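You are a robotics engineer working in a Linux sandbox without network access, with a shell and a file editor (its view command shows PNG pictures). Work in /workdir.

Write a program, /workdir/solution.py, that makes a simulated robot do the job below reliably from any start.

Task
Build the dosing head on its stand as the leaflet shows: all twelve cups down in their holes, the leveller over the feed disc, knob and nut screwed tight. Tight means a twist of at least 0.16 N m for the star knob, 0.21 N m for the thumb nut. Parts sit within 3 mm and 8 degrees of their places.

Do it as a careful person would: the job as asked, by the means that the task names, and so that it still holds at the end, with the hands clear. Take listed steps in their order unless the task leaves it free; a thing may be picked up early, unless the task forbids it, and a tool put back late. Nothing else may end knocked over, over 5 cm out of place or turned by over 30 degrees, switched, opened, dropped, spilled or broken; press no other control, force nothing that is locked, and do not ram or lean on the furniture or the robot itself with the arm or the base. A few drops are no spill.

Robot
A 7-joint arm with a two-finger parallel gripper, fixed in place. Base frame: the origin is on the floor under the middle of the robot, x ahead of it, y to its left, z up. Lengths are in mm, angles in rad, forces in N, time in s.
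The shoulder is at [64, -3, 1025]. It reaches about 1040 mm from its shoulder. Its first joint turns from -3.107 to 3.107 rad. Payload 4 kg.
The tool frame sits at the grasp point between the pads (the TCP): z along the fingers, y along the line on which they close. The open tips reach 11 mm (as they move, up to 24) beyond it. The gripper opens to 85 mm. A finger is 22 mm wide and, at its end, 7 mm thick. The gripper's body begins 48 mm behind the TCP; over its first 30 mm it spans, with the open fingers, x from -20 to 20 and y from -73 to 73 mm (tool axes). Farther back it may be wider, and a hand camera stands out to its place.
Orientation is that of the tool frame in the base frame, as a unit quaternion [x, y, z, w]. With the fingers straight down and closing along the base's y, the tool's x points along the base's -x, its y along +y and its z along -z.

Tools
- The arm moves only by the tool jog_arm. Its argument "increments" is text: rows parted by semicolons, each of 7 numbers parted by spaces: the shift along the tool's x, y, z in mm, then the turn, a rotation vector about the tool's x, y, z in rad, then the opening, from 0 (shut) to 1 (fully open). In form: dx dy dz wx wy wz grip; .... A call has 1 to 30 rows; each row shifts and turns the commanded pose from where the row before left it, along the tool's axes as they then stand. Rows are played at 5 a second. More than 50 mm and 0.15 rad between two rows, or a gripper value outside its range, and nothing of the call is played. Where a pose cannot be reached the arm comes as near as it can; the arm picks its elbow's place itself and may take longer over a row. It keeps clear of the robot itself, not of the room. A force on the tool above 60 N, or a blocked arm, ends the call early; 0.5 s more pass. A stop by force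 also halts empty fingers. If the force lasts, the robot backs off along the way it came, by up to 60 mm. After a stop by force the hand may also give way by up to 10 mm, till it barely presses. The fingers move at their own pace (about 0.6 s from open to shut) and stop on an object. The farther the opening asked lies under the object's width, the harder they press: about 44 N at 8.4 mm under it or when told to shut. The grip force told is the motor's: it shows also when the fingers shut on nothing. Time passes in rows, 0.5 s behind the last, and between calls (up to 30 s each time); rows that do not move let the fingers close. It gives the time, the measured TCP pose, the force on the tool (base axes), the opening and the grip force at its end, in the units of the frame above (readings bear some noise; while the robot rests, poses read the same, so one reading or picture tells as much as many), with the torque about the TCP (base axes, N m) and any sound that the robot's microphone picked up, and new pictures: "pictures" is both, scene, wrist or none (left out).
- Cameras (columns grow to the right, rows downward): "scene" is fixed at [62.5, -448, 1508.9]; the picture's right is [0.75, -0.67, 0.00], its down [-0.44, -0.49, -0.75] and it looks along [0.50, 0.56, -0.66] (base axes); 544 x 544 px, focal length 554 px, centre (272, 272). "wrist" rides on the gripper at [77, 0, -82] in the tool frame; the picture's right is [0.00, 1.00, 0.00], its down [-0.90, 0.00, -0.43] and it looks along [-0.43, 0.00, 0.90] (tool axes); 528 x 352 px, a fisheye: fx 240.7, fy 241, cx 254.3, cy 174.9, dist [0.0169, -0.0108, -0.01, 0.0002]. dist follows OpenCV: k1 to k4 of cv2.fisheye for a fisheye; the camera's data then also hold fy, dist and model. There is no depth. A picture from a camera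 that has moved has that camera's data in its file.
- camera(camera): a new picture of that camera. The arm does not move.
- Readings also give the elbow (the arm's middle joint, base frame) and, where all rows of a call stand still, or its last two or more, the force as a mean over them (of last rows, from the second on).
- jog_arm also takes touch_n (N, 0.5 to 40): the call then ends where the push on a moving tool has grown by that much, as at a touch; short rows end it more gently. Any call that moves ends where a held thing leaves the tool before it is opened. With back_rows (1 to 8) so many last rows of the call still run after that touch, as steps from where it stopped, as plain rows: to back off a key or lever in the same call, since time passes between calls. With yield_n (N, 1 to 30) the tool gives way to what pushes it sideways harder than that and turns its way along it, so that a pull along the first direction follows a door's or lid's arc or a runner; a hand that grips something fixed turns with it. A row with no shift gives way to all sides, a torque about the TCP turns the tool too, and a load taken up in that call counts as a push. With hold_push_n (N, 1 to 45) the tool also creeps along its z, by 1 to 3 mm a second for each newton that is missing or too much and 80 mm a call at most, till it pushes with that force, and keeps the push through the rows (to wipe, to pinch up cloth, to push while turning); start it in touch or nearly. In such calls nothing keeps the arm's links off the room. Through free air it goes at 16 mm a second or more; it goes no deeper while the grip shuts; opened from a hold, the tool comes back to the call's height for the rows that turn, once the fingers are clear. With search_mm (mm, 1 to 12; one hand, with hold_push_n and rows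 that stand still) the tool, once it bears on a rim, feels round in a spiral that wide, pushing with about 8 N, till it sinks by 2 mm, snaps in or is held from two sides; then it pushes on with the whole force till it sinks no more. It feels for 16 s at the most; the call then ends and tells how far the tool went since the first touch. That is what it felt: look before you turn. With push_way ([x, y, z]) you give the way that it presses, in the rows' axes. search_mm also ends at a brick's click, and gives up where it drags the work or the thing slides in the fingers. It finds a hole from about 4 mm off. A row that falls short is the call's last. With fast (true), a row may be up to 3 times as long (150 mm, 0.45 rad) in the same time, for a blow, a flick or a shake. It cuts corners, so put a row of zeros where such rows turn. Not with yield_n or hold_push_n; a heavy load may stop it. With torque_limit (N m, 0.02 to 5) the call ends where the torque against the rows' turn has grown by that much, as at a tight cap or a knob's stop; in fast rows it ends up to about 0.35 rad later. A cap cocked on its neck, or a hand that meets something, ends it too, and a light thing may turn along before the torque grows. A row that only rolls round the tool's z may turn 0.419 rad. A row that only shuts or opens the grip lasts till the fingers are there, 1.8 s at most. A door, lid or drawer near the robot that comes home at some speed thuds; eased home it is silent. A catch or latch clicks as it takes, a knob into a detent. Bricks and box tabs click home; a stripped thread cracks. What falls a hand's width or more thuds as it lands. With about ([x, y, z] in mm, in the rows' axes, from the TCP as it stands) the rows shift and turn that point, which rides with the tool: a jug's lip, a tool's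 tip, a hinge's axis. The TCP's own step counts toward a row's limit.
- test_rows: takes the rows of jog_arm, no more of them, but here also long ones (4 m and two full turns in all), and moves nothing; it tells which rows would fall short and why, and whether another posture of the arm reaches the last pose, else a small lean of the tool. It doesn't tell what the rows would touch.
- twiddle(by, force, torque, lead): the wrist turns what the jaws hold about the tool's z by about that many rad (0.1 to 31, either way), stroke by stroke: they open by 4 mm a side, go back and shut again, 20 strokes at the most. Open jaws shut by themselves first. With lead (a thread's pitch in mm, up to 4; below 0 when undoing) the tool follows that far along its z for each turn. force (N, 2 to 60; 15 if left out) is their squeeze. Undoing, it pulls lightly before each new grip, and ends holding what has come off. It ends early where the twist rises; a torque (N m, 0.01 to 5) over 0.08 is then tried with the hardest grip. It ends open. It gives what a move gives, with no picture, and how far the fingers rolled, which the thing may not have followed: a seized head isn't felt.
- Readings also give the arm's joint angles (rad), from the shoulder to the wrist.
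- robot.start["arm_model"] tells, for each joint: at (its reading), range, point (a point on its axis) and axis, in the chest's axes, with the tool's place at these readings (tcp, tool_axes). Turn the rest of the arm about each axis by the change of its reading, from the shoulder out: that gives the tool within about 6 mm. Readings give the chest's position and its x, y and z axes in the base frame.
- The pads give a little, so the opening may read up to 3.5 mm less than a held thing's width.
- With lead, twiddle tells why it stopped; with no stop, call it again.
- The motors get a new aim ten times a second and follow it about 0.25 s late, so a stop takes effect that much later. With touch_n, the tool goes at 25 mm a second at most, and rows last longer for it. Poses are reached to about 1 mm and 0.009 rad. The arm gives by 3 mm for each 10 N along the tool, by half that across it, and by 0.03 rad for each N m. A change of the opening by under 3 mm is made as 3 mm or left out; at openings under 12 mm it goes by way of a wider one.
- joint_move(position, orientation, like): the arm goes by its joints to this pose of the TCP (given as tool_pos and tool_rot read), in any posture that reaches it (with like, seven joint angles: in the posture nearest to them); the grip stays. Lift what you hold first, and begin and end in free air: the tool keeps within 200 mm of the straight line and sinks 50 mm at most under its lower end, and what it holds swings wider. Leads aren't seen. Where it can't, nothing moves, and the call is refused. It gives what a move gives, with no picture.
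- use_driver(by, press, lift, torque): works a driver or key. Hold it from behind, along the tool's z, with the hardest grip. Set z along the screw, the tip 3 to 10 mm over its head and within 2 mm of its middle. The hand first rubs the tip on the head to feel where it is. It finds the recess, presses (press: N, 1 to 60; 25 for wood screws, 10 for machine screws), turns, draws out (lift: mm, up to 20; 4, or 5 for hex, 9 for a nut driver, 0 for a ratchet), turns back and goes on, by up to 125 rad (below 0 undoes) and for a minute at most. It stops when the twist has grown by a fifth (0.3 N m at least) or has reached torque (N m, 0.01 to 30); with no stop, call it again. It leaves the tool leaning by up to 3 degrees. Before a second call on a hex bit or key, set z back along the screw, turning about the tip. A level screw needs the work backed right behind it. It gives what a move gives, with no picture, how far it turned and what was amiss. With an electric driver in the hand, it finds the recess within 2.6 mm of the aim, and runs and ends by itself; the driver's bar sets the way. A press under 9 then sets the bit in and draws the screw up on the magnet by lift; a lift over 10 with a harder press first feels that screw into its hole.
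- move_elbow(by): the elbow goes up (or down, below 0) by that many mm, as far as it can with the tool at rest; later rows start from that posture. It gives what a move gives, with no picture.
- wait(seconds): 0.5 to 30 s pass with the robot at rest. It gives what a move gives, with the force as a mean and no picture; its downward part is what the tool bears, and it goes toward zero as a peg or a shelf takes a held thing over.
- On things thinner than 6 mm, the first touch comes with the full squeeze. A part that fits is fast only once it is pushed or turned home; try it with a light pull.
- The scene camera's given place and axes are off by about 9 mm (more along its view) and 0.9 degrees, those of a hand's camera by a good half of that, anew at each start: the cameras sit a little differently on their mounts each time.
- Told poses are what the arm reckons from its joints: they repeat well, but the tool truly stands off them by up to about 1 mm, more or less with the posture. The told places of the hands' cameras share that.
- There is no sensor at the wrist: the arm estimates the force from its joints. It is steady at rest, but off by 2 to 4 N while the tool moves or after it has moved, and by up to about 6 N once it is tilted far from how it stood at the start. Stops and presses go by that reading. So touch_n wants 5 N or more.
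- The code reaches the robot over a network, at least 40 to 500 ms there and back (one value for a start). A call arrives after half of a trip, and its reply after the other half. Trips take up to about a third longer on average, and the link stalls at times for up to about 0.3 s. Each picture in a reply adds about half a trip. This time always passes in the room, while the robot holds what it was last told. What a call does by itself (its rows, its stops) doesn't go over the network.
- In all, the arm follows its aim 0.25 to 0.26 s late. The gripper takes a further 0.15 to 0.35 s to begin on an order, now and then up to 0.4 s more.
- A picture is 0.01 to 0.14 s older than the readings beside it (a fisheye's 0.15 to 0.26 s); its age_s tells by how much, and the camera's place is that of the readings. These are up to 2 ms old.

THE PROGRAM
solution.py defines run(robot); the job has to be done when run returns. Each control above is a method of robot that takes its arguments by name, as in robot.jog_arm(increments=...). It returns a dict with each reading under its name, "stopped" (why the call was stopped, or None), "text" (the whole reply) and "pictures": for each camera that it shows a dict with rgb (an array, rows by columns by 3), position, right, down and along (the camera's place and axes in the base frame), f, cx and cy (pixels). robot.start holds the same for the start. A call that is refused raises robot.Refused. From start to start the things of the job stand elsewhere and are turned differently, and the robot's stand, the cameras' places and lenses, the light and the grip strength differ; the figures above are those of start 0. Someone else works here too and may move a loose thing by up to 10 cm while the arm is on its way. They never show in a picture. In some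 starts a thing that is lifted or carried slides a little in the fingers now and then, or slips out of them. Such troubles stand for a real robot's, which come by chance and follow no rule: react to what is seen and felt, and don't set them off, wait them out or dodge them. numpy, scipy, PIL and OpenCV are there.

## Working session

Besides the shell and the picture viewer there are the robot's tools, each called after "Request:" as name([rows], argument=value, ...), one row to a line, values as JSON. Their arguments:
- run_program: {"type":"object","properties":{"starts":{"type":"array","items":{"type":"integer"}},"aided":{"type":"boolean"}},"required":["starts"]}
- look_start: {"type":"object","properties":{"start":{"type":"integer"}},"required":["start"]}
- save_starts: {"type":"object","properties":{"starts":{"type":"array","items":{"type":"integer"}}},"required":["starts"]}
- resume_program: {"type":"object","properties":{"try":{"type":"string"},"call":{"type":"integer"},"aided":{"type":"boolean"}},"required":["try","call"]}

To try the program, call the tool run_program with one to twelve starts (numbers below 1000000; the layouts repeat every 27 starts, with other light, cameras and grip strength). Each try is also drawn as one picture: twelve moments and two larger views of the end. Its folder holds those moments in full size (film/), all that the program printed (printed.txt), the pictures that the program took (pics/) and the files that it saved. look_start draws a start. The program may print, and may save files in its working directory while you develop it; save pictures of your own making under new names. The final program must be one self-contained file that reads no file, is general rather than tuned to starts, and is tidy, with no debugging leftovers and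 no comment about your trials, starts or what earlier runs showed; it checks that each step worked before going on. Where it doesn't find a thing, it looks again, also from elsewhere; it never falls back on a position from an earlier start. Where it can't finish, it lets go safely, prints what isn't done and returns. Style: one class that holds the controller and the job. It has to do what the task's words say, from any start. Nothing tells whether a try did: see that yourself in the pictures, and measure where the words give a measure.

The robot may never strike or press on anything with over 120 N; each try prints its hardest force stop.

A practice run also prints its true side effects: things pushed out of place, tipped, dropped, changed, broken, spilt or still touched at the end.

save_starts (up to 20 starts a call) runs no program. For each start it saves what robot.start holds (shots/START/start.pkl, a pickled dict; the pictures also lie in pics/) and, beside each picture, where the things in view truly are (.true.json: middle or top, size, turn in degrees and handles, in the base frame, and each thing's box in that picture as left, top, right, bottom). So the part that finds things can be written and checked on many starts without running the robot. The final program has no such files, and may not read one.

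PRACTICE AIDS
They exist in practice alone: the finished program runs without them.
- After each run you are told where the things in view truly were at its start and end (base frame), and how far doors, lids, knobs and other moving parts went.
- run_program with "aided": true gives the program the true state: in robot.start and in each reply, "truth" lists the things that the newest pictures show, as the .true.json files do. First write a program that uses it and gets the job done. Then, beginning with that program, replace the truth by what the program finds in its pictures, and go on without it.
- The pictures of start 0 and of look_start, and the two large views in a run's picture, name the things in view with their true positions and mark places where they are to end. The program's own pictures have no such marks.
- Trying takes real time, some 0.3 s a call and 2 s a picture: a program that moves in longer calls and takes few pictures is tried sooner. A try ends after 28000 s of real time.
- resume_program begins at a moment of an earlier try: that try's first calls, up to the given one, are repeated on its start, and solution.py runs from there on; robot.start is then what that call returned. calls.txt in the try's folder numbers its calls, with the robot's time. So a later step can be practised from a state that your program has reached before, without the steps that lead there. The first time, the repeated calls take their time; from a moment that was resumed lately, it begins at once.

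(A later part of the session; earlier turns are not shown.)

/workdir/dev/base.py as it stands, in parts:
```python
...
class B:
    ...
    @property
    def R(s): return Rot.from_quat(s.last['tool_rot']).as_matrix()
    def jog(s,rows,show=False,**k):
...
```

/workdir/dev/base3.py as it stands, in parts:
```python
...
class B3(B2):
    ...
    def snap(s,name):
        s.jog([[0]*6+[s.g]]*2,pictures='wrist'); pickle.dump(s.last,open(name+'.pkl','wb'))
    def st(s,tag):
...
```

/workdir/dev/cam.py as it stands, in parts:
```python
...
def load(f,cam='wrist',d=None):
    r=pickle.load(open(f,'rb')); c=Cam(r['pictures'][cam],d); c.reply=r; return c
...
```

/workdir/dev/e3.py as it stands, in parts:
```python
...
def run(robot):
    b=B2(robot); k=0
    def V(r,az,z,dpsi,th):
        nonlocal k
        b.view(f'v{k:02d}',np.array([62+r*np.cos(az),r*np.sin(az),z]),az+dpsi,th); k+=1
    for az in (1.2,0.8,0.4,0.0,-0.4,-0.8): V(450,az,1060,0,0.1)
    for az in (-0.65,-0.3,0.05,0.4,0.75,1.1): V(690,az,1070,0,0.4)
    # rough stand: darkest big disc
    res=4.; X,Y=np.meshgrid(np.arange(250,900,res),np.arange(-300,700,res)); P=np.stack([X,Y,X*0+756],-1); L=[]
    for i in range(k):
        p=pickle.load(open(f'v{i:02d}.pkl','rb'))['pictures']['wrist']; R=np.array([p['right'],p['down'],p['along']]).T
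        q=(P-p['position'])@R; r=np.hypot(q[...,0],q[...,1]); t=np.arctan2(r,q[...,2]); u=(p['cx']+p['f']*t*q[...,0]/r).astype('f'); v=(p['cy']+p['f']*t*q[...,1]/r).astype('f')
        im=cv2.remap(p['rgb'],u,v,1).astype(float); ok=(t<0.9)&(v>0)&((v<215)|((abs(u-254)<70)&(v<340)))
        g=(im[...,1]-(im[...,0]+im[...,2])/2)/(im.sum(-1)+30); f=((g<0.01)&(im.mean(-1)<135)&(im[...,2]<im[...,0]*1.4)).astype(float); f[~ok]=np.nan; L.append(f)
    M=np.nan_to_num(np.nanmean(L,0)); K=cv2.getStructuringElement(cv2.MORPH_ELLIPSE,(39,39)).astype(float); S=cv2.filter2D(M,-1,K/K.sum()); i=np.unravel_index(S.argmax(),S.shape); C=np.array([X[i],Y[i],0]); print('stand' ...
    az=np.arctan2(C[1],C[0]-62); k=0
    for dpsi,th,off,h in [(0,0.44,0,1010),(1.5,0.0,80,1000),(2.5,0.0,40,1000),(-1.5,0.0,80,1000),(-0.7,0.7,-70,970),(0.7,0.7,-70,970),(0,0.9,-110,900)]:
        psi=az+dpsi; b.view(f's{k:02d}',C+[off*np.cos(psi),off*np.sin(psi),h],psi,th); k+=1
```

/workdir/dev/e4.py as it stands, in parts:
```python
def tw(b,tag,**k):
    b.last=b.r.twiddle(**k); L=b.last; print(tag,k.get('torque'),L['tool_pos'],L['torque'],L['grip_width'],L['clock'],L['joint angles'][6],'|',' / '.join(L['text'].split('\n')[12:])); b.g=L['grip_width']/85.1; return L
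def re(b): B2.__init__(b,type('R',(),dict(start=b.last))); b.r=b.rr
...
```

View /workdir/v/a.png

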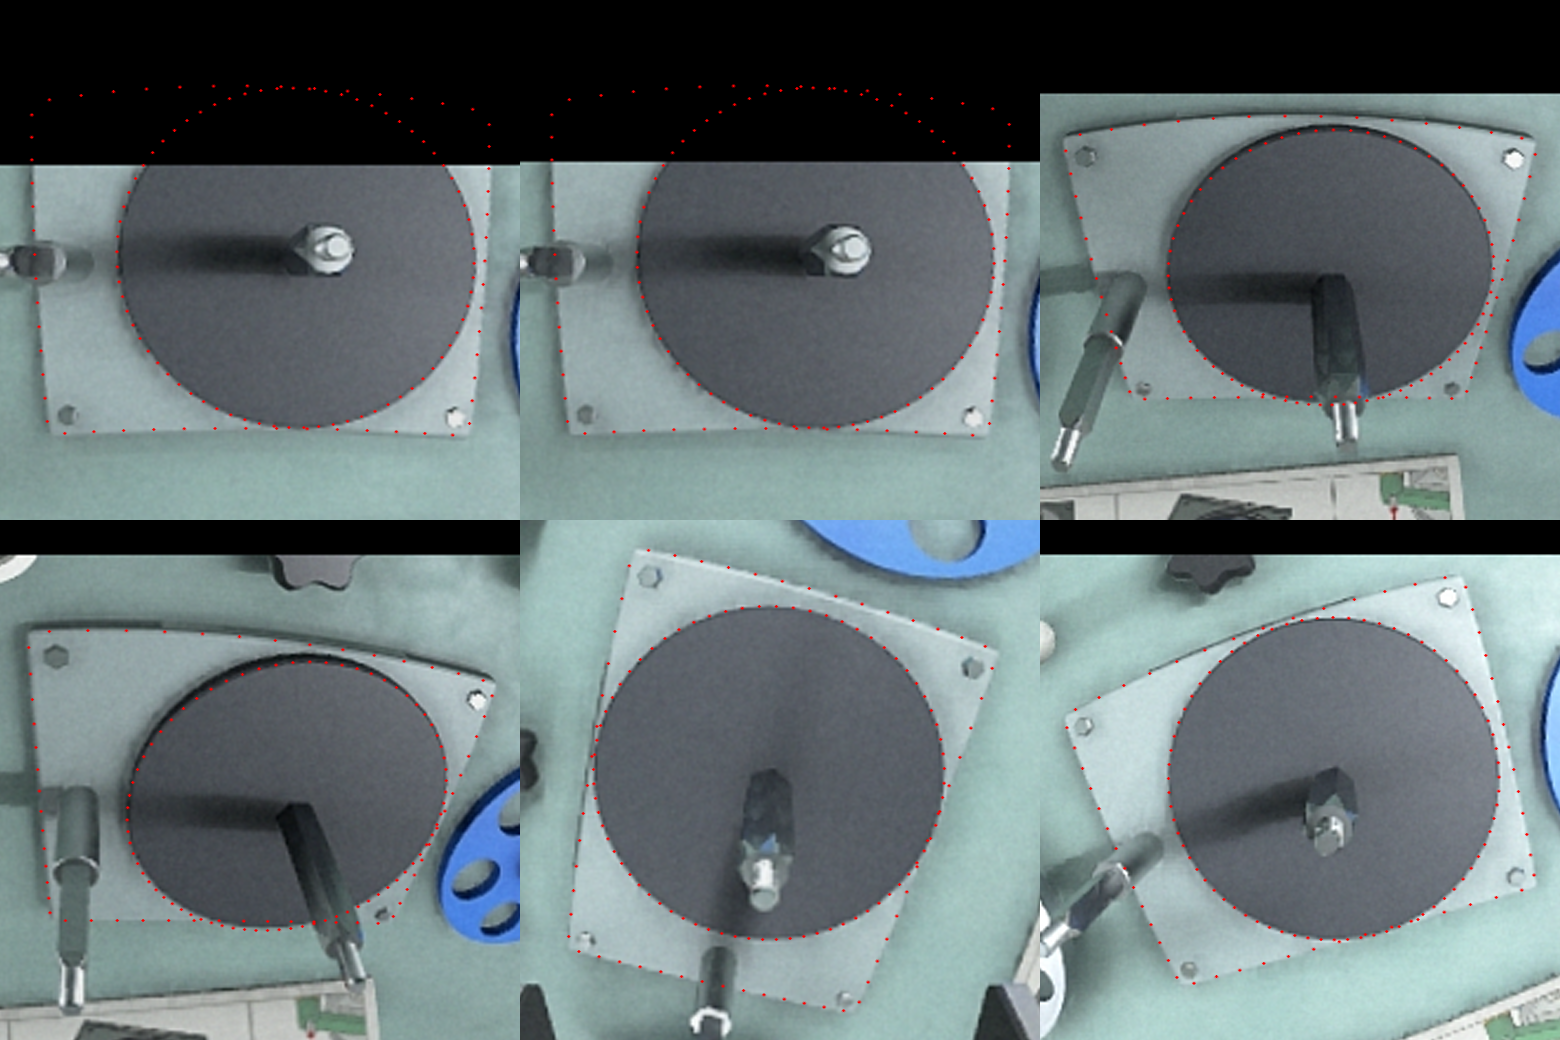

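```bash
cd /workdir; cat > src/a_head.py <<'E'
"""Builds the dosing head on its stand, in the order of the leaflet.

Lengths are in mm and angles in rad. A pose is a 4 x 4 matrix in the base frame; a part's own frame
lies in the middle of its underside, z along its axis. The hand's attitude is given by a heading (the
side on which its camera stands) and a lean (how far the fingers point towards that side).
"""
import itertools
from types import SimpleNamespace

import cv2
import numpy as np
from scipy.spatial.transform import Rotation

TURN = 2 * np.pi
SIXTHS = np.arange(6) * TURN / 6
UP = np.array([0.0, 0.0, 1.0])
BENCH_HEIGHT = 740.0    # nominal; refined when the stand is measured
HOLE_PITCH = 52.0       # from a disc's middle to its holes
POST_OFFSET = 97.0      # from the spindle to the side post


# ---------------------------------------------------------------- geometry

def wrap(angle, period=TURN):
    return (angle + period / 2) % period - period / 2


def unit(angle):
    return np.stack([np.cos(angle), np.sin(angle), np.zeros_like(angle, float)], -1)


def frame(position=(0, 0, 0), turn=(0, 0, 0)):
    pose = np.eye(4)
    pose[:3, :3] = Rotation.from_rotvec(np.array(turn, float)).as_matrix()
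    pose[:3, 3] = position
    return pose


def upright(position, yaw=0.0):
    return frame(position, UP * yaw)


def shifted(pose, shift):
    return frame(shift) @ pose


def apply(pose, points):
    return points @ pose[:3, :3].T + pose[:3, 3]


def yaw_of(pose):
    return np.arctan2(pose[1, 0], pose[0, 0])


def gap(a, b):
    """Level distance between two poses."""
    return np.hypot(*(a[:2, 3] - b[:2, 3]))


def grid(*axes):
    return np.array(list(itertools.product(*axes)), float)

E
cat > src/b_shapes.py <<'E'

# ---------------------------------------------------------------- the things of the job

def loop(points):
    """A closed curve as rows of point and tangent."""
    tangents = np.roll(points, -1, 0) - np.roll(points, 1, 0)
    return np.hstack([points, tangents / np.linalg.norm(tangents, axis=1, keepdims=True)])


def circle(radius, z, centre=(0, 0, 0)):
    count = int(np.clip(2.2 * radius, 10, 72))
    return loop(radius * unit(np.arange(count) * TURN / count) + centre + UP * z)


def line(a, b, step=4.0):
    a, b = np.array(a, float), np.array(b, float)
    length = np.linalg.norm(b - a)
    count = max(2, int(length / step))
    points = a + (b - a) * (np.arange(count)[:, None] + 0.5) / count
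    return np.hstack([points, np.tile((b - a) / length, (count, 1))])


def polygon(corners, z, step):
    corners = [(x, y, z) for x, y in corners]
    return np.vstack([line(a, b, step) for a, b in zip(corners, corners[1:] + corners[:1])])


def holes(radius, z):
    return np.vstack([circle(radius, z, HOLE_PITCH * unit(a)) for a in SIXTHS + TURN / 12])


def star(z):
    angles = np.arange(72) * TURN / 72
    along, across = 15.5 * np.cos(wrap(angles, TURN / 6)), 15.5 * np.sin(wrap(angles, TURN / 6))
    radii = np.maximum(16.0, along + np.sqrt(np.maximum(0, 6.5 ** 2 - across ** 2)))
    return loop(radii[:, None] * unit(angles) + UP * z)


def make_kind(name, colour, face, patch, walls, edges, period=0.0, bulk=None, **handling):
    """One sort of thing.

    colour: log(red / green), log(blue / green), their spread, and the range of its brightness
        relative to the picture's
    face: height of the top face by which it is sought; patch: points of that face
    walls: its round bodies as (x, radius, foot, top)
    edges: its other edges; period: the turn after which it looks the same (0: it is round)
    bulk: the room that it takes, as (x, inner radius, outer radius, top)
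    """
    rims = [circle(r, z, (x, 0, 0)) for x, r, *ends in walls for z in ends]
    bulk = [(x, 0, r, top) for x, r, _, top in walls] if bulk is None else bulk
    return SimpleNamespace(name=name, colour=colour, face=face, patch=np.vstack(patch)[:, :3], walls=walls,
                           edges=np.vstack(rims + edges), period=period, bulk=np.array(bulk, float),
                           height=max(b[3] for b in bulk), radius=max(abs(b[0]) + b[2] for b in bulk),
                           **handling)


def ring_kind(name, colour, radius, bore, height, body=None, **handling):
    """A tube; with body, a narrower tube under a flange."""
    walls = [(0, radius, 0, height)] if body is None else [(0, radius, height - 5, height), (0, body, 0, height - 5)]
    return make_kind(name, colour, height, [circle((radius + bore) / 2, height)], walls, [circle(bore, height)],
                     width=2 * radius, **handling)


PLATE = [(115, 80), (-85, 80), (-85, -80), (115, -80)]
STAND = make_kind(
    'stand', (0.0, 0.1, 0.25, 0.2, 0.8), 18, [circle(r, 18) for r in (35, 50, 68)], [(0, 76, 10, 18)],
    [polygon(PLATE, 10, 9.0)] + [circle(4.5, 13, (x - 10 * np.sign(x), y - 10 * np.sign(y), 0)) for x, y in PLATE],
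    bulk=[(0, 0, 76, 18), (15, 0, 125, 14), (0, 0, 10, 95), (0, 0, 4, 114),
          (POST_OFFSET, 0, 9, 104), (POST_OFFSET, 0, 4, 122)])
BUSH = ring_kind('thrust bush', (0.55, -0.8, 0.3, 0.2, 3.0), 16, 10.1, 16)
SPACER = ring_kind('dose spacer', (1.3, 0.0, 0.4, 0.2, 3.0), 16, 10.1, 12)
SLEEVE = ring_kind('post sleeve', (0.2, -1.3, 0.5, 0.5, 3.0), 11, 7.4, 26)
NUT = ring_kind('thumb nut', (0.2, -1.0, 0.45, 0.3, 3.0), 15, 4, 16)
WIDE_CUP = ring_kind('wide cup', (-0.03, 0.0, 0.2, 0.3, 3.0), 19, 14.3, 28, body=16)
NARROW_CUP = ring_kind('narrow cup', (0.0, 0.0, 0.2, 1.1, 3.0), 16, 10.6, 47, body=12.3)
CUP_DISC = make_kind(
    'cup disc', (-0.7, 0.55, 0.4, 0.2, 3.0), 8, [circle(27, 8), circle(71, 8)], [(0, 75, 0, 8), (0, 16, 8, 26)],
    [holes(16.6, 8)], TURN / 6, width=32)
FEED_DISC = make_kind(
    'feed disc', (0.0, 0.05, 0.2, 0.7, 3.0), 6, [circle(27, 6), circle(68, 6)], [(0, 16, 6, 24)],
    [holes(12.9, 6), circle(75, 12)], TURN / 6, bulk=[(0, 0, 75, 6), (0, 71, 76, 13), (0, 0, 16, 24)], width=32)
KNOB = make_kind(
    'star knob', (0.0, 0.05, 0.3, 0.05, 0.7), 22, [circle(9, 22), circle(14, 22)], [], [star(22)], TURN / 6,
    bulk=[(0, 0, 22, 22)], width=40)
LEVELLER = make_kind(
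    'leveller', (-0.8, -0.45, 0.35, 0.3, 3.0), 20, [line((-62, 0, 20), (-8, 0, 20))], [],
    [circle(11, 20)[circle(11, 20)[:, 0] > -7], polygon([(5.2, 5.2), (-5.2, 5.2), (-5.2, -5.2), (5.2, -5.2)], 20, 3.0),
     line((-10, 7, 20), (-65, 7, 20)), line((-10, -7, 20), (-65, -7, 20)), line((-65, -7, 20), (-65, 7, 20))], TURN,
    bulk=[(0, 0, 11, 20)] + [(x, 0, 8, 20) for x in range(-58, -10, 6)], width=15)
COUNTS = [(CUP_DISC, 1), (FEED_DISC, 1), (LEVELLER, 1), (SPACER, 1), (KNOB, 1), (SLEEVE, 1), (BUSH, 1), (NUT, 1),
          (NARROW_CUP, 6), (WIDE_CUP, 6)]


def hidden(points, eye, walls):
    """Which points a thing's own round bodies hide from the eye (all in the thing's frame)."""
    ray = eye - points
    rise = np.where(abs(ray[:, 2]) < 1e-6, 1e-6, ray[:, 2])
    blocked = np.zeros(len(points), bool)
    for x, radius, foot, top in walls:
        near, far = np.sort([(foot + 0.2 - points[:, 2]) / rise, (top - 0.2 - points[:, 2]) / rise], axis=0)
        start = points[:, :2] - (x, 0)
        closest = -(start * ray[:, :2]).sum(1) / ((ray[:, :2] ** 2).sum(1) + 1e-9)
        closest = np.clip(closest, np.maximum(near, 0), np.maximum(far, 0))
        blocked |= (far > 0) & (np.linalg.norm(start + closest[:, None] * ray[:, :2], axis=1) < radius - 0.02)
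    return blocked


def outline(kind, pose, eye):
    """The edges of a thing that show from the eye, in the thing's frame."""
    eye = apply(np.linalg.inv(pose), eye)
    edges = [kind.edges]
    for x, radius, foot, top in kind.walls:
        distance = np.hypot(eye[0] - x, eye[1])
        if distance > 1.5 * radius and top - foot > 10:
            for side in (-1, 1):
                at = (x, 0, 0) + radius * unit(np.arctan2(eye[1], eye[0] - x) + side * np.arccos(radius / distance))
                edges.append(line(at + UP * foot, at + UP * top, 3.0))
    edges = np.vstack(edges)
    return edges[~hidden(edges[:, :3], eye, kind.walls)]

E
cat > src/c_hand.py <<'E'

# ---------------------------------------------------------------- hand and arm

FULL_OPENING = 85.0
UPPER_ARM, FOREARM, HAND_LENGTH = 420.8, 314.4, 309.5


def fingertip(opening):
    """How far the fingertips reach beyond the TCP."""
    return 24 - 57 + np.sqrt(57 ** 2 - (opening / 2 - 6) ** 2)


def hand_blocks(opening):
    """The hand in the tool frame, each block as two rectangles (x from, x to, y from, y to, z)."""
    y, z = opening / 2, fingertip(opening)
    finger = [((-11, 11, y, y + 7.5, z), (-11, 11, y, y + 7.5, z - 38)),
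              ((-11, 11, y + 7, y + 12, z - 6), (-11, 11, y + 7, y + 15, z - 30)),
              ((-14, 14, y + 7, y + 16, z - 30), (-14, 14, y + 7, y + 29, z - 41)),
              ((-14, 14, y + 14, y + 29, z - 41), (-14, 14, 54, 73, -74)),
              ((-20, 20, y, y + 14, z - 37), (-20, 20, 6, 24, -81))]
    mirrored = [tuple((a, b, -d, -c, e) for a, b, c, d, e in block) for block in finger]
    return finger + mirrored + [((-20, 20, -22, 22, -48), (-24, 24, -44, 44, -82)),
                                ((-38, 38, -44, 44, -84), (-40, 40, -40, 40, -135)),
                                ((-52, -28, -18, 18, -84), (-52, -28, -18, 18, -120)),
                                ((62, 102, -24, 24, -76), (66, 102, -24, 24, -115)),
                                ((-46, 86, -48, 48, -135), (-46, 86, -48, 48, -165)),
                                ((-46, 46, -46, 46, -165), (-46, 46, -46, 46, -340))]


def block_surface(block, step):
    low, high = np.array(block, float)
    size = np.maximum(low[[1, 3]] - low[[0, 2]], high[[1, 3]] - high[[0, 2]]).tolist() + [abs(high - low)[2:].max()]
    share = grid(*[np.linspace(0, 1, int(np.ceil(s / step)) + 1) for s in size])
    share = share[((share == 0) | (share == 1)).any(1)]
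    x0, x1, y0, y1, z = (low + share[:, 2:] * (high - low)).T
    return np.stack([x0 + share[:, 0] * (x1 - x0), y0 + share[:, 1] * (y1 - y0), z], 1)


def hand_cloud(opening):
    return np.vstack([block_surface(b, 5.5 if b[0][4] > -60 else 13.0) for b in hand_blocks(opening)])


def attitude(heading, lean):
    return upright((0, 0, 0), heading) @ frame(turn=(0, -lean, 0)) @ np.diag([1.0, -1.0, -1.0, 1.0])

E
cat > src/d_vision.py <<'E'

# ---------------------------------------------------------------- seeing

def tool_pose(reply):
    return frame(reply['tool_pos'], Rotation.from_quat(reply['tool_rot']).as_rotvec())


def make_view(reply, mount):
    """The wrist picture of a reply, ready for measuring. mount corrects the camera's told pose."""
    picture = reply['pictures']['wrist']
    axes = np.array([picture['right'], picture['down'], picture['along']], float).T
    view = SimpleNamespace(
        told=frame(picture['position'], Rotation.from_matrix(axes).as_rotvec()), tool=tool_pose(reply),
        opening=reply['grip_width'], focal=np.array([picture['f'], picture['fy']]),
        centre=np.array([picture['cx'], picture['cy']]), lens=[*picture['dist'][::-1], 1.0],
        image=cv2.GaussianBlur(picture['rgb'].astype(np.float32), (0, 0), 0.6))
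    view.field = edge_field(view.image, 3.0)
    remount(view, mount)
    return view


def remount(view, mount):
    """Sets the camera's pose and marks the pixels that show the room rather than the hand."""
    view.camera = view.told @ mount
    rows, columns = np.indices(view.image.shape[:2])
    clear = (np.hypot(columns - view.centre[0], rows - view.centre[1]) < 0.96 * view.focal[0]).astype(np.uint8)
    for block in hand_blocks(view.opening)[:11]:
        pixels = project(view, apply(view.tool, block_surface(block, 12.0)))
        cv2.fillConvexPoly(clear, cv2.convexHull(np.round(pixels).astype(np.int32)), 0)
    view.clear = cv2.erode(clear, np.ones((5, 5), np.uint8), borderValue=0).astype(np.float32)
    view.level = np.median(view.image[view.clear > 0].mean(-1))


def project(view, points, camera=None):
    camera = view.camera if camera is None else camera
    local = (points - camera[:3, 3]) @ camera[:3, :3]
    off_axis = np.hypot(local[..., 0], local[..., 1]) + 1e-9
    angle = np.arctan2(off_axis, local[..., 2])
    scale = angle * np.polyval(view.lens, np.minimum(angle, 1.1) ** 2) / off_axis
    return local[..., :2] * scale[..., None] * view.focal + view.centre


def sample(image, pixels, method=cv2.INTER_LINEAR):
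    flat = pixels.reshape(-1, pixels.shape[-2], 2).astype(np.float32)
    return cv2.remap(image, flat, None, method).reshape(pixels.shape[:-1] + image.shape[2:])


def edge_field(image, noise):
    """For each pixel, twice the angle of its edge's normal, as a vector that is 1 long on clear edges."""
    gx, gy = (cv2.Sobel(image, cv2.CV_32F, *order, scale=1 / 8) for order in ((1, 0), (0, 1)))
    xx, yy, xy = (gx * gx).sum(-1), (gy * gy).sum(-1), (gx * gy).sum(-1)
    return np.stack([xx - yy, 2 * xy], -1) / (xx + yy + noise ** 2)[..., None]


def doubled(tangents):
    """What edge_field shows on edges that run along these unit tangents."""
    x, y = tangents[..., 0], tangents[..., 1]
    return np.stack([y * y - x * x, -2 * x * y], -1)


def likeness(view, kind, rgb):
    """How well colours of this picture suit the kind, from 0 to 1."""
    red, blue, spread, darkest, brightest = kind.colour
    rgb = rgb + 8
    off = (np.log(rgb[..., 0] / rgb[..., 1]) - red) ** 2 + (np.log(rgb[..., 2] / rgb[..., 1]) - blue) ** 2
    light = rgb.mean(-1) / (view.level + 8)
    off = off / spread ** 2 + (np.log(light / np.clip(light, darkest, brightest)) / 0.15) ** 2
    return np.exp(-0.5 * off)


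def edge_pixels(view, edges, poses):
    """Pixels and unit tangents of a thing's edges, for one pose or a stack of them."""
    turned = np.swapaxes(poses[..., :3, :3], -1, -2)
    points = edges[:, :3] @ turned + poses[..., None, :3, 3]
    pixels = project(view, points)
    tangents = project(view, points + 0.1 * edges[:, 3:] @ turned) - pixels
    return pixels, tangents / (np.linalg.norm(tangents, axis=-1, keepdims=True) + 1e-12)


def support(views, kind, poses):
    """How well the pictures' edges bear out each of these poses, from about 0 to 1."""
    poses = np.array(poses).reshape(-1, 4, 4)
    total, count = np.zeros(len(poses)), np.zeros(len(poses))
    for view in views:
        edges = outline(kind, poses[len(poses) // 2], view.camera[:3, 3])
        pixels, tangents = edge_pixels(view, edges, poses)
        clear = sample(view.clear, pixels)
        total += ((sample(view.field, pixels) * doubled(tangents)).sum(-1) * clear).sum(1)
        count += np.maximum(clear.sum(1), 0.4 * len(edges))
    return total / count


def nudge(kind, pose, change):
    """The pose shifted and turned in its own axes, about the middle of the thing's top face."""
    return pose @ frame(UP * kind.face + change[:3], change[3:6]) @ frame(-UP * kind.face)


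def match_edges(view, kind, pose, reach):
    """Looks across each edge of the thing for the picture's edge: points, pixels, normals and weights."""
    edges = outline(kind, pose, view.camera[:3, 3])
    pixels, tangents = edge_pixels(view, edges, pose)
    normals = tangents[:, ::-1] * (1, -1)
    offsets = np.arange(-reach - 0.75, reach + 0.8, 0.25)
    across = pixels[:, None] + offsets[:, None] * normals[:, None]
    profile = sum(sample(view.image, across + side * tangents[:, None], cv2.INTER_CUBIC) for side in (-1, 0, 1)) / 3
    slope = np.linalg.norm(profile[:, 4:] - profile[:, :-4], axis=2)
    before, middle, after, offsets = slope[:, :-2], slope[:, 1:-1], slope[:, 2:], offsets[3:-3]
    merit = np.sqrt(middle) * (middle >= before) * (middle > after) * np.exp(-0.7 * (offsets / reach) ** 2)
    best = np.arange(len(edges)), merit.argmax(1)
    vertex = (before - after)[best] / np.minimum((before - 2 * middle + after)[best], -1e-6) / 8
    found = pixels + (offsets[best[1]] + vertex)[:, None] * normals
    weights = np.clip((middle[best] - 3) / 15, 0, 1) * (merit[best] > 0) * (sample(view.clear, pixels) > 0.99)
    return edges[:, :3], found, normals, weights


def fit(views, kind, pose, spread, reaches=(3.5, 2.5, 1.5, 1.5)):
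    """Fits a thing's edges to the pictures and returns its pose.

    spread tells how far the pose may be off along and about its own axes. With six more numbers, the
    camera's mounting is fitted as well, and its correction is returned with the pose.
    """
    with_mount = len(spread) == 12
    spread = np.array(spread, float)
    free = np.flatnonzero(spread)
    change = np.zeros(len(spread))

    def errors(change, matches):
        placed = nudge(kind, pose, change)
        cameras = [view.told @ frame(change[6:9], change[9:]) if with_mount else None for view in views]
        return np.concatenate([((project(view, apply(placed, points), camera) - found) * normals).sum(1)
                               for view, camera, (points, found, normals, _) in zip(views, cameras, matches)])

    for reach in reaches:
        for view in views if with_mount else ():
            view.camera = view.told @ frame(change[6:9], change[9:])
        matches = [match_edges(view, kind, nudge(kind, pose, change), reach) for view in views]
        trust = np.concatenate([match[3] for match in matches])
        error = errors(change, matches)
        slopes = np.stack([(errors(change + 0.01 * np.diag(spread)[i], matches) - error) / 0.01 for i in free], 1)
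        step = np.zeros(len(free))
        for scale in (reach, reach / 2, reach / 4, reach / 4):
            weighted = slopes.T * trust / (1 + ((error + slopes @ step) / scale) ** 2)
            step = -np.linalg.solve(weighted @ slopes + np.eye(len(free)), weighted @ error + change[free] / spread[free])
        change[free] += step * spread[free]
    pose = nudge(kind, pose, change)
    return (pose, frame(change[6:9], change[9:])) if with_mount else pose


def best_of(views, kind, poses):
    return poses[int(np.argmax(support(views, kind, poses)))]


def overhead(views, kind, xs, ys, z):
    """The pictures laid on the level of the kind's face: mean edge field, colour likeness, and cover."""
    field, like = np.zeros((len(ys), len(xs), 2), np.float32), np.zeros((len(ys), len(xs)), np.float32)
    cover = np.zeros_like(like)
    for view in views:
        eye = view.camera[:3, 3]
        span = 1.15 * (eye[2] - z)
        columns, rows = np.flatnonzero(abs(xs - eye[0]) < span), np.flatnonzero(abs(ys - eye[1]) < span)
        if min(len(columns), len(rows)) < 8:
            continue
        window = np.s_[rows[0]:rows[-1] + 1, columns[0]:columns[-1] + 1]
        x, y = np.meshgrid(xs[columns], ys[rows])
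        pixels = project(view, np.stack([x, y, np.full_like(x, z)], -1))
        rgb = sample(view.image, pixels)
        weight = sample(view.clear, pixels) * np.maximum(0, 1 - ((x - eye[0]) ** 2 + (y - eye[1]) ** 2) / span ** 2)
        field[window] += edge_field(rgb, 4.0) * weight[..., None]
        like[window] += likeness(view, kind, rgb) * weight
        cover[window] += weight
    return field / (cover[..., None] + 0.03), like / (cover + 0.03), cover


def stamp(points, values, cell):
    """A kernel that takes the mean of values times the map, over these points round its middle."""
    half = int(abs(points[:, :2]).max() / cell) + 2
    kernel = np.zeros((2 * half + 1, 2 * half + 1), np.float32)
    index = np.round(points[:, :2] / cell).astype(int) + half
    np.add.at(kernel, (index[:, 1], index[:, 0]), values / len(points))
    return kernel


def candidates(views, kind, low, high, bench, limit, cell=1.5):
    """The likeliest upright poses of a kind between two corners of the bench, as (score, pose)."""
    xs, ys = (np.arange(a - kind.radius, b + kind.radius, cell) for a, b in zip(low, high))
    field, like, _ = overhead(views, kind, xs, ys, bench + kind.face)
    edges = kind.edges[kind.edges[:, 2] == kind.face]
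    score, yaws = np.zeros_like(like), np.zeros_like(like)
    for yaw in np.arange(0, kind.period, 4.0 / kind.radius) if kind.period else [0.0]:
        turn = upright((0, 0, 0), yaw)
        points, marks = apply(turn, edges[:, :3]), doubled(apply(turn, edges[:, 3:]))
        shape = sum(cv2.filter2D(field[..., i], -1, stamp(points, marks[:, i], cell)) for i in (0, 1))
        merit = shape * (0.25 + 0.75 * cv2.filter2D(like, -1, stamp(apply(turn, kind.patch), 1.0, cell)))
        yaws[merit > score] = yaw
        score = np.maximum(score, merit)
    rows, columns = np.nonzero((score == cv2.dilate(score, np.ones((15, 15), np.uint8))) & (score > 0.1))
    found = [(float(score[r, c]), upright((xs[c], ys[r], bench), yaws[r, c])) for r, c in zip(rows, columns)]
    return sorted(found, key=lambda item: -item[0])[:limit]

E
cat > dev/lib.py <<'E'
import sys,glob,pickle,json,time
exec(''.join(open(f).read() for f in sorted(glob.glob('/workdir/src/*.py'))))
def V(f,mount=np.eye(4)):
    r=pickle.load(open(f,'rb')); v=make_view(r,mount); v.reply=r; v.name=f.split('/')[-1][:-4]; return v
def save(f,rgb): cv2.imwrite(f,np.ascontiguousarray(np.clip(rgb,0,255).astype(np.uint8)[:,:,::-1]))
def tile(ims,cols):
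    ims=list(ims)
    while len(ims)%cols: ims.append(ims[0]*0)
    return np.vstack([np.hstack(ims[i:i+cols]) for i in range(0,len(ims),cols)])
def over(v,kind,pose,size=380,pad=10,txt=None):
    e=outline(kind,pose,v.camera[:3,3]); uv=project(v,apply(pose,e[:,:3])); m=(uv.min(0)+uv.max(0))/2; h=(uv.max(0)-uv.min(0)).max()/2+pad; sc=size/(2*h)
    im=cv2.warpAffine(np.clip(v.image,0,255).astype(np.uint8),np.array([[sc,0,size/2-m[0]*sc],[0,sc,size/2-m[1]*sc]]),(size,size),flags=cv2.INTER_CUBIC)
    ok=sample(v.clear,uv)>.99
    for u,o in zip((uv-m)*sc+size/2,ok): cv2.circle(im,(int(u[0]*16),int(u[1]*16)),18,(255,0,255) if o else (0,255,255),-1,cv2.LINE_AA,4)
    cv2.putText(im,txt or getattr(v,'name',''),(4,16),0,.5,(255,255,0),1); return im
E
cat > /tmp/a.py <<'E'
import sys; sys.path.insert(0,'dev')
from lib import *
ims=[]
for s in range(9):
    t=time.time(); sv=[V(f'runs/007_start{s}/v{i:02d}.pkl') for i in range(12)]; t1=time.time()
    c=candidates(sv,STAND,(100,-500),(950,900),740,3,cell=3.0); t2=time.time()
    st=[V(f'runs/007_start{s}/s{i:02d}.pkl') for i in range(4)]
    p=c[0][1]
    poses=[upright(p[:3,3],a) for a in np.arange(0,TURN,0.03)]
    sc=support(st,STAND,poses); p=poses[sc.argmax()]; far=abs(wrap(np.arange(0,TURN,0.03)-yaw_of(p)))>.3
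    p,m=fit(st,STAND,p,[10,10,.3,0,0,.1,5,5,5,.01,.01,.01],reaches=(9,6,4,3,2,1.5,1.5))
    print(s,[(round(a,2),b[:2,3].round().tolist()) for a,b in c],'yaw sc',sc.max().round(2),sc[far].max().round(2),p[:3,3].round(1),np.degrees(yaw_of(p)).round(2),m[:3,3].round(1),Rotation.from_matrix(m[:3,:3]).as_rotvec().round(4),round(t1-t,1),round(t2-t1,1),round(time.time()-t2,1))
    for v in st: remount(v,m)
    ims.append(over(st[0],STAND,p))
    if s<3: ims.append(cv2.resize((st[0].image*(0.5+0.5*st[0].clear[...,None])).astype(np.uint8),(380,380)))
save('v/a.png',tile(ims,4))
E
python3 /tmp/a.py
```

```text
0 [(0.84, [665.0, 212.0]), (0.39, [677.0, -28.0]), (0.33, [683.0, 389.0])] yaw sc 0.43 0.34 [664.1 209.9 740. ] -90.12 [ 2.1 -1.1  1.5] [-0.006   0.0015  0.0075] 0.3 0.1 0.2
1 [(0.64, [569.0, 266.0]), (0.38, [611.0, 512.0]), (0.32, [560.0, -10.0])] yaw sc 0.33 0.29 [564.6 260.7 740. ] -90.48 [-1.   4.5 -5.2] [-0.0032  0.0012 -0.0012] 0.3 0.1 0.1
2 [(0.49, [665.0, 206.0]), (0.25, [719.0, 398.0]), (0.23, [704.0, -4.0])] yaw sc 0.36 0.36 [664.8 209.6 739.8] -89.9 [ -0.4   3.6 -16.8] [ 0.0054 -0.0006 -0.0001] 0.2 0.1 0.2
3 [(0.7, [611.0, 269.0]), (0.36, [788.0, 134.0]), (0.28, [434.0, 431.0])] yaw sc 0.3 0.25 [603.7 264.6 739.9] -44.53 [ 3.3  9.8 -0.9] [ 0.002  -0.0049 -0.003 ] 0.2 0.1 0.2
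4 [(0.84, [665.0, 110.0]), (0.36, [683.0, -112.0]), (0.33, [680.0, 296.0])] yaw sc 0.63 0.52 [664.  110.1 739.7] -89.47 [ 0.9 -1.1 -3.7] [-0.0034 -0.0013 -0.0089] 0.2 0.1 0.2
5 [(0.71, [614.0, 209.0]), (0.45, [581.0, 404.0]), (0.33, [644.0, -28.0])] yaw sc 0.58 0.39 [614.5 210.  739.9] -89.25 [-0.5 -3.2  5.2] [-0.0075  0.0035 -0.0184] 0.2 0.1 0.2
6 [(0.75, [623.0, 161.0]), (0.36, [659.0, -70.0]), (0.31, [623.0, 383.0])] yaw sc 0.26 0.24 [614.9 161.1 740. ] -90.72 [-0.4  4.2 -2.2] [-0.0041 -0.0079  0.0075] 0.2 0.1 0.1
7 [(0.68, [668.0, 110.0]), (0.3, [731.0, 287.0]), (0.28, [704.0, -166.0])] yaw sc 0.42 0.33 [665.1 110.1 739.8] -89.45 [-1.1  1.1 -7.6] [-0.0085  0.0039 -0.0065] 0.2 0.1 0.2
8 [(0.57, [563.0, 263.0]), (0.3, [596.0, 2.0]), (0.27, [446.0, 437.0])] yaw sc 0.4 0.37 [564.  260.3 740. ] -89.74 [  0.8   2.7 -10.9] [ 0.0033 -0.001  -0.0119] 0.2 0.1 0.1
```

View /workdir/v/a.png

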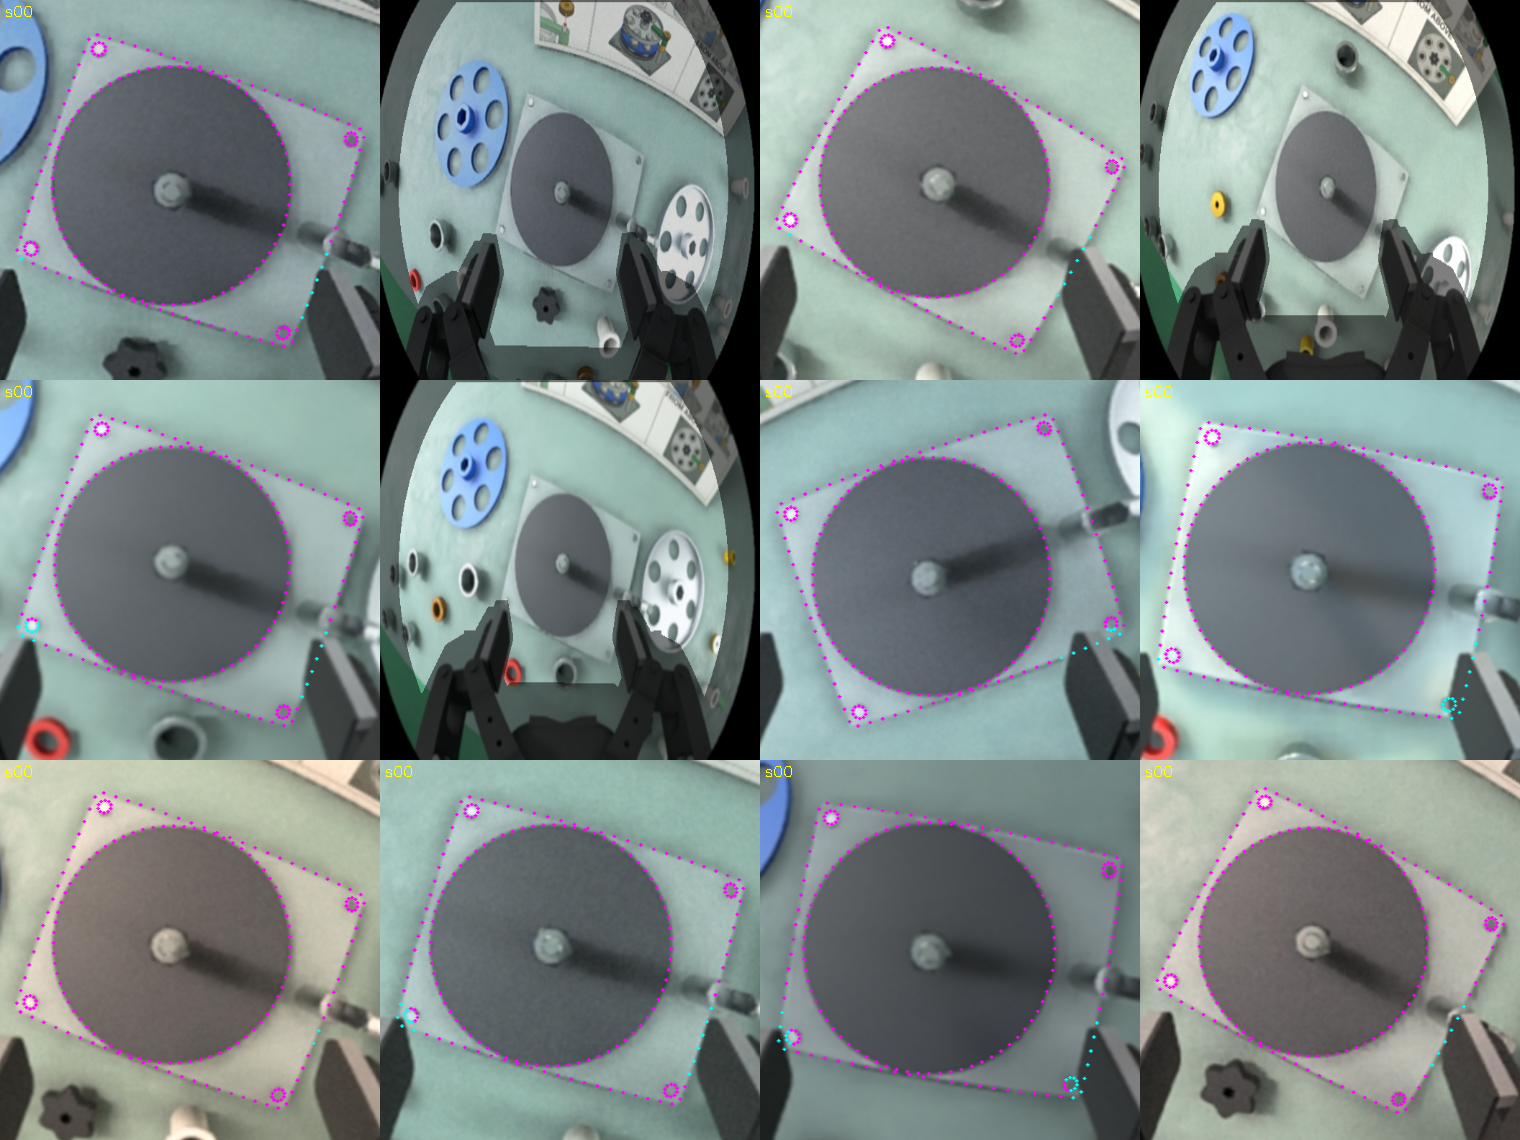

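```bash
cd /workdir; cat >> src/d_vision.py <<'E'

def calibrate(near, far, pose):
    """The stand's pose and the camera's mounting, from near views of the stand and farther ones."""
    mounting = [5, 5, 10, 0.01, 0.01, 0.01]
    pose, mount = fit(near, BASE_DISC, pose, [10, 10, 0.3, 0, 0, 0] + mounting, (16, 10, 6, 3, 2))
    pose = best_of(near, STAND, [upright(pose[:3, 3], yaw) for yaw in np.arange(0, TURN, 0.01)])
    for view in near + far:
        remount(view, mount)
    return fit(near + far, STAND, pose, [10, 10, 0.3, 0, 0, 0.05] + mounting, (2.5, 2, 1.5, 1.5), mount)

E
python3 - <<'E'
import re
s=open('/workdir/src/d_vision.py').read()
s=s.replace('''def fit(views, kind, pose, spread, reaches=(3.5, 2.5, 1.5, 1.5)):''','''def fit(views, kind, pose, spread, reaches=(3.5, 2.5, 1.5, 1.5), mount=None):''')
s=s.replace('''With six more numbers, the
    camera's mounting is fitted as well, and its correction is returned with the pose.
    """
    with_mount = len(spread) == 12
''','''Given a mount and six more
    numbers for it, the camera's mounting is fitted as well and returned with the pose.
    """
    with_mount = mount is not None
''')
s=s.replace("view.told @ frame(change[6:9], change[9:])","view.told @ mount @ frame(change[6:9], change[9:])").replace("(pose, frame(change[6:9], change[9:]))","(pose, mount @ frame(change[6:9], change[9:]))")
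s=s.replace("(16, 10, 6, 3, 2))","(16, 10, 6, 3, 2), np.eye(4))")
open('/workdir/src/d_vision.py','w').write(s)
s=open('/workdir/src/b_shapes.py').read()
s=s.replace('''STAND = make_kind(
    'stand', (0.0, 0.1, 0.25, 0.2, 0.8), 18, [circle(r, 18) for r in (35, 50, 68)], [(0, 76, 10, 18)],
''','''BASE_DISC = make_kind('base disc', (0.0, 0.1, 0.25, 0.2, 0.8), 18, [circle(r, 18) for r in (35, 50, 68)],
                      [(0, 76, 10, 18)], [])
STAND = make_kind(
    'stand', BASE_DISC.colour, 18, [BASE_DISC.patch], BASE_DISC.walls,
''')
open('/workdir/src/b_shapes.py','w').write(s)
E
cat > /tmp/a.py <<'E'
import sys; sys.path.insert(0,'dev')
from lib import *
out={}
for s in range(9):
    sv=[V(f'runs/007_start{s}/v{i:02d}.pkl') for i in range(12)]
    p=candidates(sv,BASE_DISC,(100,-500),(950,900),740,3,cell=3.0)[0][1]
    st=[V(f'runs/007_start{s}/s{i:02d}.pkl') for i in range(4)]
    p0,m0=calibrate(st,[],p)
    for v in st: remount(v,np.eye(4))
    p,m=calibrate(st,[v for v in sv if gap(v.camera,p)<350],p)
    out[s]=(p,m)
    print(s,p0[:3,3].round(1),np.degrees(yaw_of(p0)).round(2),'|',p[:3,3].round(1),np.degrees(yaw_of(p)).round(2),m[:3,3].round(1),Rotation.from_matrix(m[:3,:3]).as_rotvec().round(4))
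    for v in sv+st: remount(v,m)
    truth={}
    for v in sv+st:
        for t in v.reply['truth']: truth[(t['name'],tuple(t['centre']))]=t
    t0=time.time(); line=[]
    for kind,n in COUNTS:
        T=[np.array(t['centre'][:2])+(27*unit(np.radians(t['yaw']))[:2] if 'level' in t['name'] else 0) for t in truth.values() if kind.name in t['name']]
        c=candidates(sv+st,kind,(100,-620),(1000,950),740,n+6)
        if not T: line.append(f"{kind.name[-6:]} ?{c[0][0]:.2f}/{c[1][0]:.2f}"); continue
        good=[a for a,b in c if min(np.hypot(*(b[:2,3]-t)) for t in T)<5]; bad=[a for a,b in c if min(np.hypot(*(b[:2,3]-t)) for t in T)>=5]+[0]
        line.append(f"{kind.name[-6:]} {len(good)}:{min(good+[9]):.2f}/{max(bad):.2f}")
    print('   ',' '.join(line),round(time.time()-t0,1))
pickle.dump(out,open('dev/cal007.pkl','wb'))
E
python3 /tmp/a.py
```

```text
0 [664.2 209.9 739.8] -90.19 | [664.6 209.7 739.5] -90.09 [ 2.4 -3.2  3.1] [-0.013   0.0021  0.0022]
    p disc 1:0.56/0.21 d disc 1:0.77/0.32 veller ?0.69/0.55 spacer 1:0.47/0.21 r knob ?0.51/0.26 sleeve ?0.53/0.27 t bush 1:0.43/0.27 mb nut ?0.67/0.40 ow cup 6:0.88/0.40 de cup 6:0.71/0.47 14.6
1 [564.7 260.7 739.8] -90.44 | [565.  260.6 739.6] -90.21 [-3.   5.  -3.9] [-0.0008  0.011  -0.0076]
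    p disc 1:0.54/0.20 d disc 1:0.80/0.34 veller ?0.75/0.56 spacer 1:0.61/0.21 r knob ?0.64/0.31 sleeve ?0.50/0.25 t bush 1:0.44/0.29 mb nut ?0.65/0.46 ow cup 6:0.85/0.37 de cup 6:0.68/0.47 14.6
2 [664.8 209.6 739.6] -89.84 | [664.9 209.6 739.4] -89.93 [  1.    0.4 -15.9] [-0.0046 -0.0046 -0.0014]
    p disc 1:0.59/0.23 d disc 1:0.77/0.36 veller ?0.76/0.59 spacer 1:0.54/0.20 r knob ?0.41/0.26 sleeve ?0.49/0.31 t bush 1:0.38/0.31 mb nut ?0.71/0.45 ow cup 6:0.90/0.54 de cup 6:0.68/0.53 14.8
3 [603.7 264.6 739.7] -44.48 | [603.8 264.9 739.5] -45.13 [3.7 8.1 0.1] [-0.0028 -0.0074  0.0057]
    p disc 1:0.66/0.25 d disc 1:0.77/0.36 veller ?0.74/0.58 spacer 1:0.60/0.21 r knob ?0.59/0.27 sleeve ?0.50/0.27 t bush 1:0.36/0.27 mb nut ?0.73/0.39 ow cup 6:0.87/0.44 de cup 6:0.72/0.56 14.6
4 [664.1 110.  739.5] -89.3 | [664.1 110.1 739.4] -90.04 [ 0.2 -2.5 -2.8] [-0.0075 -0.0003  0.0017]
    p disc 1:0.60/0.24 d disc 1:0.74/0.32 veller ?0.77/0.61 spacer 1:0.50/0.21 r knob ?0.52/0.22 sleeve ?0.42/0.30 t bush 1:0.37/0.28 mb nut ?0.76/0.42 ow cup 6:0.81/0.54 de cup 6:0.72/0.41 14.7
5 [614.5 209.9 739.6] -88.84 | [614.8 210.1 739.5] -89.78 [ 0.4 -4.3  6.5] [-0.0101 -0.0011 -0.0113]
    p disc 1:0.51/0.20 d disc 1:0.68/0.32 veller ?0.62/0.47 spacer 1:0.62/0.21 r knob ?0.47/0.20 sleeve ?0.55/0.31 t bush 1:0.61/0.41 mb nut ?0.84/0.47 ow cup 6:0.84/0.56 de cup 6:0.67/0.40 14.0
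6 [614.8 161.2 739.8] -90.69 | [614.9 161.  739.6] -90.16 [-0.2  3.7 -1.1] [-0.0055 -0.0071 -0.0013]
    p disc 1:0.69/0.25 d disc 1:0.73/0.31 veller ?0.73/0.56 spacer 1:0.53/0.22 r knob ?0.53/0.22 sleeve ?0.46/0.25 t bush 1:0.44/0.26 mb nut ?0.69/0.44 ow cup 6:0.88/0.52 de cup 6:0.68/0.50 14.6
7 [665.  110.  739.6] -89.17 | [664.9 110.1 739.4] -89.81 [-2.4 -1.3 -6.7] [-0.0162  0.007   0.0028]
    p disc 1:0.64/0.24 d disc 1:0.77/0.37 veller ?0.73/0.57 spacer 1:0.66/0.21 r knob ?0.48/0.22 sleeve ?0.56/0.27 t bush 1:0.43/0.29 mb nut ?0.73/0.41 ow cup 6:0.91/0.48 de cup 6:0.67/0.62 14.6
8 [564.2 260.2 739.9] -89.51 | [564.5 260.3 739.6] -90.1 [ 0.4  2.4 -9.4] [ 0.0032  0.0011 -0.0083]
    p disc 1:0.58/0.22 d disc 1:0.77/0.31 veller ?0.63/0.49 spacer 1:0.80/0.21 r knob ?0.54/0.24 sleeve ?0.47/0.32 t bush 1:0.57/0.39 mb nut ?0.81/0.48 ow cup 6:0.87/0.38 de cup 6:0.63/0.45 14.7
```

```bash
cd /workdir; cat > /tmp/a.py <<'E'
import sys; sys.path.insert(0,'dev')
from lib import *
cal=pickle.load(open('dev/cal007.pkl','rb')); stats={}; found={}
for s in range(9):
    p,m=cal[s]; vs=[V(f,m) for f in sorted(glob.glob(f'runs/007_start{s}/v*.pkl'))+sorted(glob.glob(f'runs/007_start{s}/s0[0-3].pkl'))]
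    found[s]=[]
    for kind,n in COUNTS+[(BASE_DISC,1)]:
        for sc,q in candidates(vs,kind,(100,-620),(1000,950),740,n,cell=2.0):
            near=[v for v in vs if gap(v.camera,q)<230]
            q=fit(near,kind,q,[2,2,0,0,0,.05 if kind.period else 0],(2,1.5,1.5)); found[s].append((kind.name,q,sc))
            for v in near:
                uv=project(v,apply(q,kind.patch))
                if sample(v.clear,uv).min()<1: continue
                c=np.median(sample(v.image,uv),0)+8
                stats.setdefault(kind.name,[]).append([np.log(c[0]/c[1]),np.log(c[2]/c[1]),c.mean()/(v.level+8)])
for k,a in stats.items(): print(k,len(a),np.percentile(a,[2,15,50,85,98],axis=0).T.round(2).tolist())
pickle.dump(found,open('dev/found007.pkl','wb'))
m=cal[0][1]; ims=[]
for f,kind,xy,yaw in [('008_start0/bush_a',BUSH,(459,93),0),('009_start0/w0_a',WIDE_CUP,(429,151),0),('009_start0/w5_a',WIDE_CUP,(521,662),0),('010_start0/n0_a',NARROW_CUP,(530,317),0),('010_start0/sp_a',SPACER,(439,466),0),('011_start0/sl_a',SLEEVE,(548,-169),0),('012_start0/nt_a',NUT,(437,30),0),('008_start0/bush_b',KNOB,(542,193),-51),('011_start0/lv_a',LEVELLER,(519.7,-108.6),-57),('008_start0/cd_a',CUP_DISC,(686,387),22),('010_start0/fd_a',FEED_DISC,(676,-32),-110),('011_start0/kn_a',KNOB,(542,193),-51)]:
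    v=V(f'runs/{f}.pkl',m); q=upright((*xy,740),np.radians(yaw))
    if kind is KNOB: q=best_of([v],kind,[q@upright((0,0,0),a) for a in np.arange(0,1.05,.05)])
    q=fit([v],kind,q,[2,2,0,0,0,.05 if kind.period else 0]); print(kind.name,q[:2,3].round(1),xy,np.degrees(yaw_of(q)).round(1),support([v],kind,q).round(2))
    ims.append(over(v,kind,q))
save('v/a.png',tile(ims,4))
E
python3 /tmp/a.py
```

```text
cup disc 17 [[-0.54, -0.45, -0.29, -0.24, -0.17], [0.15, 0.19, 0.29, 0.41, 0.49], [0.84, 0.88, 1.08, 1.14, 1.24]]
leveller 16 [[-0.84, -0.83, -0.71, -0.56, -0.49], [-0.53, -0.5, -0.46, -0.42, -0.37], [0.77, 0.78, 0.87, 0.97, 1.09]]
dose spacer 29 [[0.4, 0.69, 0.87, 1.04, 1.11], [-0.14, -0.1, -0.05, -0.02, 0.01], [0.7, 0.76, 0.84, 1.13, 1.23]]
star knob 33 [[-0.1, -0.08, -0.04, 0.06, 0.08], [-0.07, -0.06, 0.01, 0.04, 0.05], [0.39, 0.43, 0.52, 0.78, 1.17]]
post sleeve 30 [[0.01, 0.02, 0.05, 0.13, 0.18], [-1.01, -0.88, -0.68, -0.58, -0.45], [0.95, 1.01, 1.16, 1.39, 1.48]]
thrust bush 23 [[0.07, 0.18, 0.25, 0.37, 0.41], [-0.6, -0.55, -0.47, -0.43, -0.21], [0.51, 0.59, 0.79, 1.1, 1.6]]
thumb nut 28 [[-0.02, 0.1, 0.14, 0.25, 0.27], [-1.01, -0.97, -0.9, -0.84, -0.06], [0.51, 0.58, 0.8, 1.08, 1.71]]
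narrow cup 135 [[-0.04, -0.02, -0.01, 0.02, 0.06], [-0.09, -0.06, -0.0, 0.0, 0.01], [1.25, 1.37, 1.51, 1.76, 2.1]]
wide cup 122 [[-0.16, -0.12, -0.05, 0.0, 0.05], [-0.1, -0.05, -0.01, 0.0, 0.01], [0.72, 0.82, 1.07, 1.38, 1.76]]
base disc 39 [[-0.08, -0.08, -0.06, 0.06, 0.07], [-0.05, -0.01, 0.04, 0.06, 0.07], [0.53, 0.58, 0.6, 0.69, 0.73]]
feed disc 11 [[-0.08, -0.07, -0.03, 0.01, 0.03], [-0.02, -0.01, 0.0, 0.03, 0.04], [1.01, 1.09, 1.25, 1.41, 1.5]]
thrust bush [458.5  92.1] (459, 93) 0.0 [0.93]
wide cup [428.8 150.9] (429, 151) 0.0 [0.71]
wide cup [521.5 661.5] (521, 662) 0.0 [0.77]
narrow cup [530.2 315.9] (530, 317) 0.0 [0.79]
dose spacer [438.8 465.9] (439, 466) 0.0 [0.97]
post sleeve [ 547.3 -169.7] (548, -169) 0.0 [0.92]
thumb nut [437.2  30.1] (437, 30) 0.0 [0.64]
star knob [542.1 193.4] (542, 193) -10.9 [0.32]
leveller [ 519.2 -109.4] (519.7, -108.6) -57.3 [0.88]
cup disc [686.1 386.6] (686, 387) 21.9 [0.93]
feed disc [676.2 -32.2] (676, -32) -110.3 [0.84]
star knob [543.2 193.2] (542, 193) -27.5 [0.28]
```

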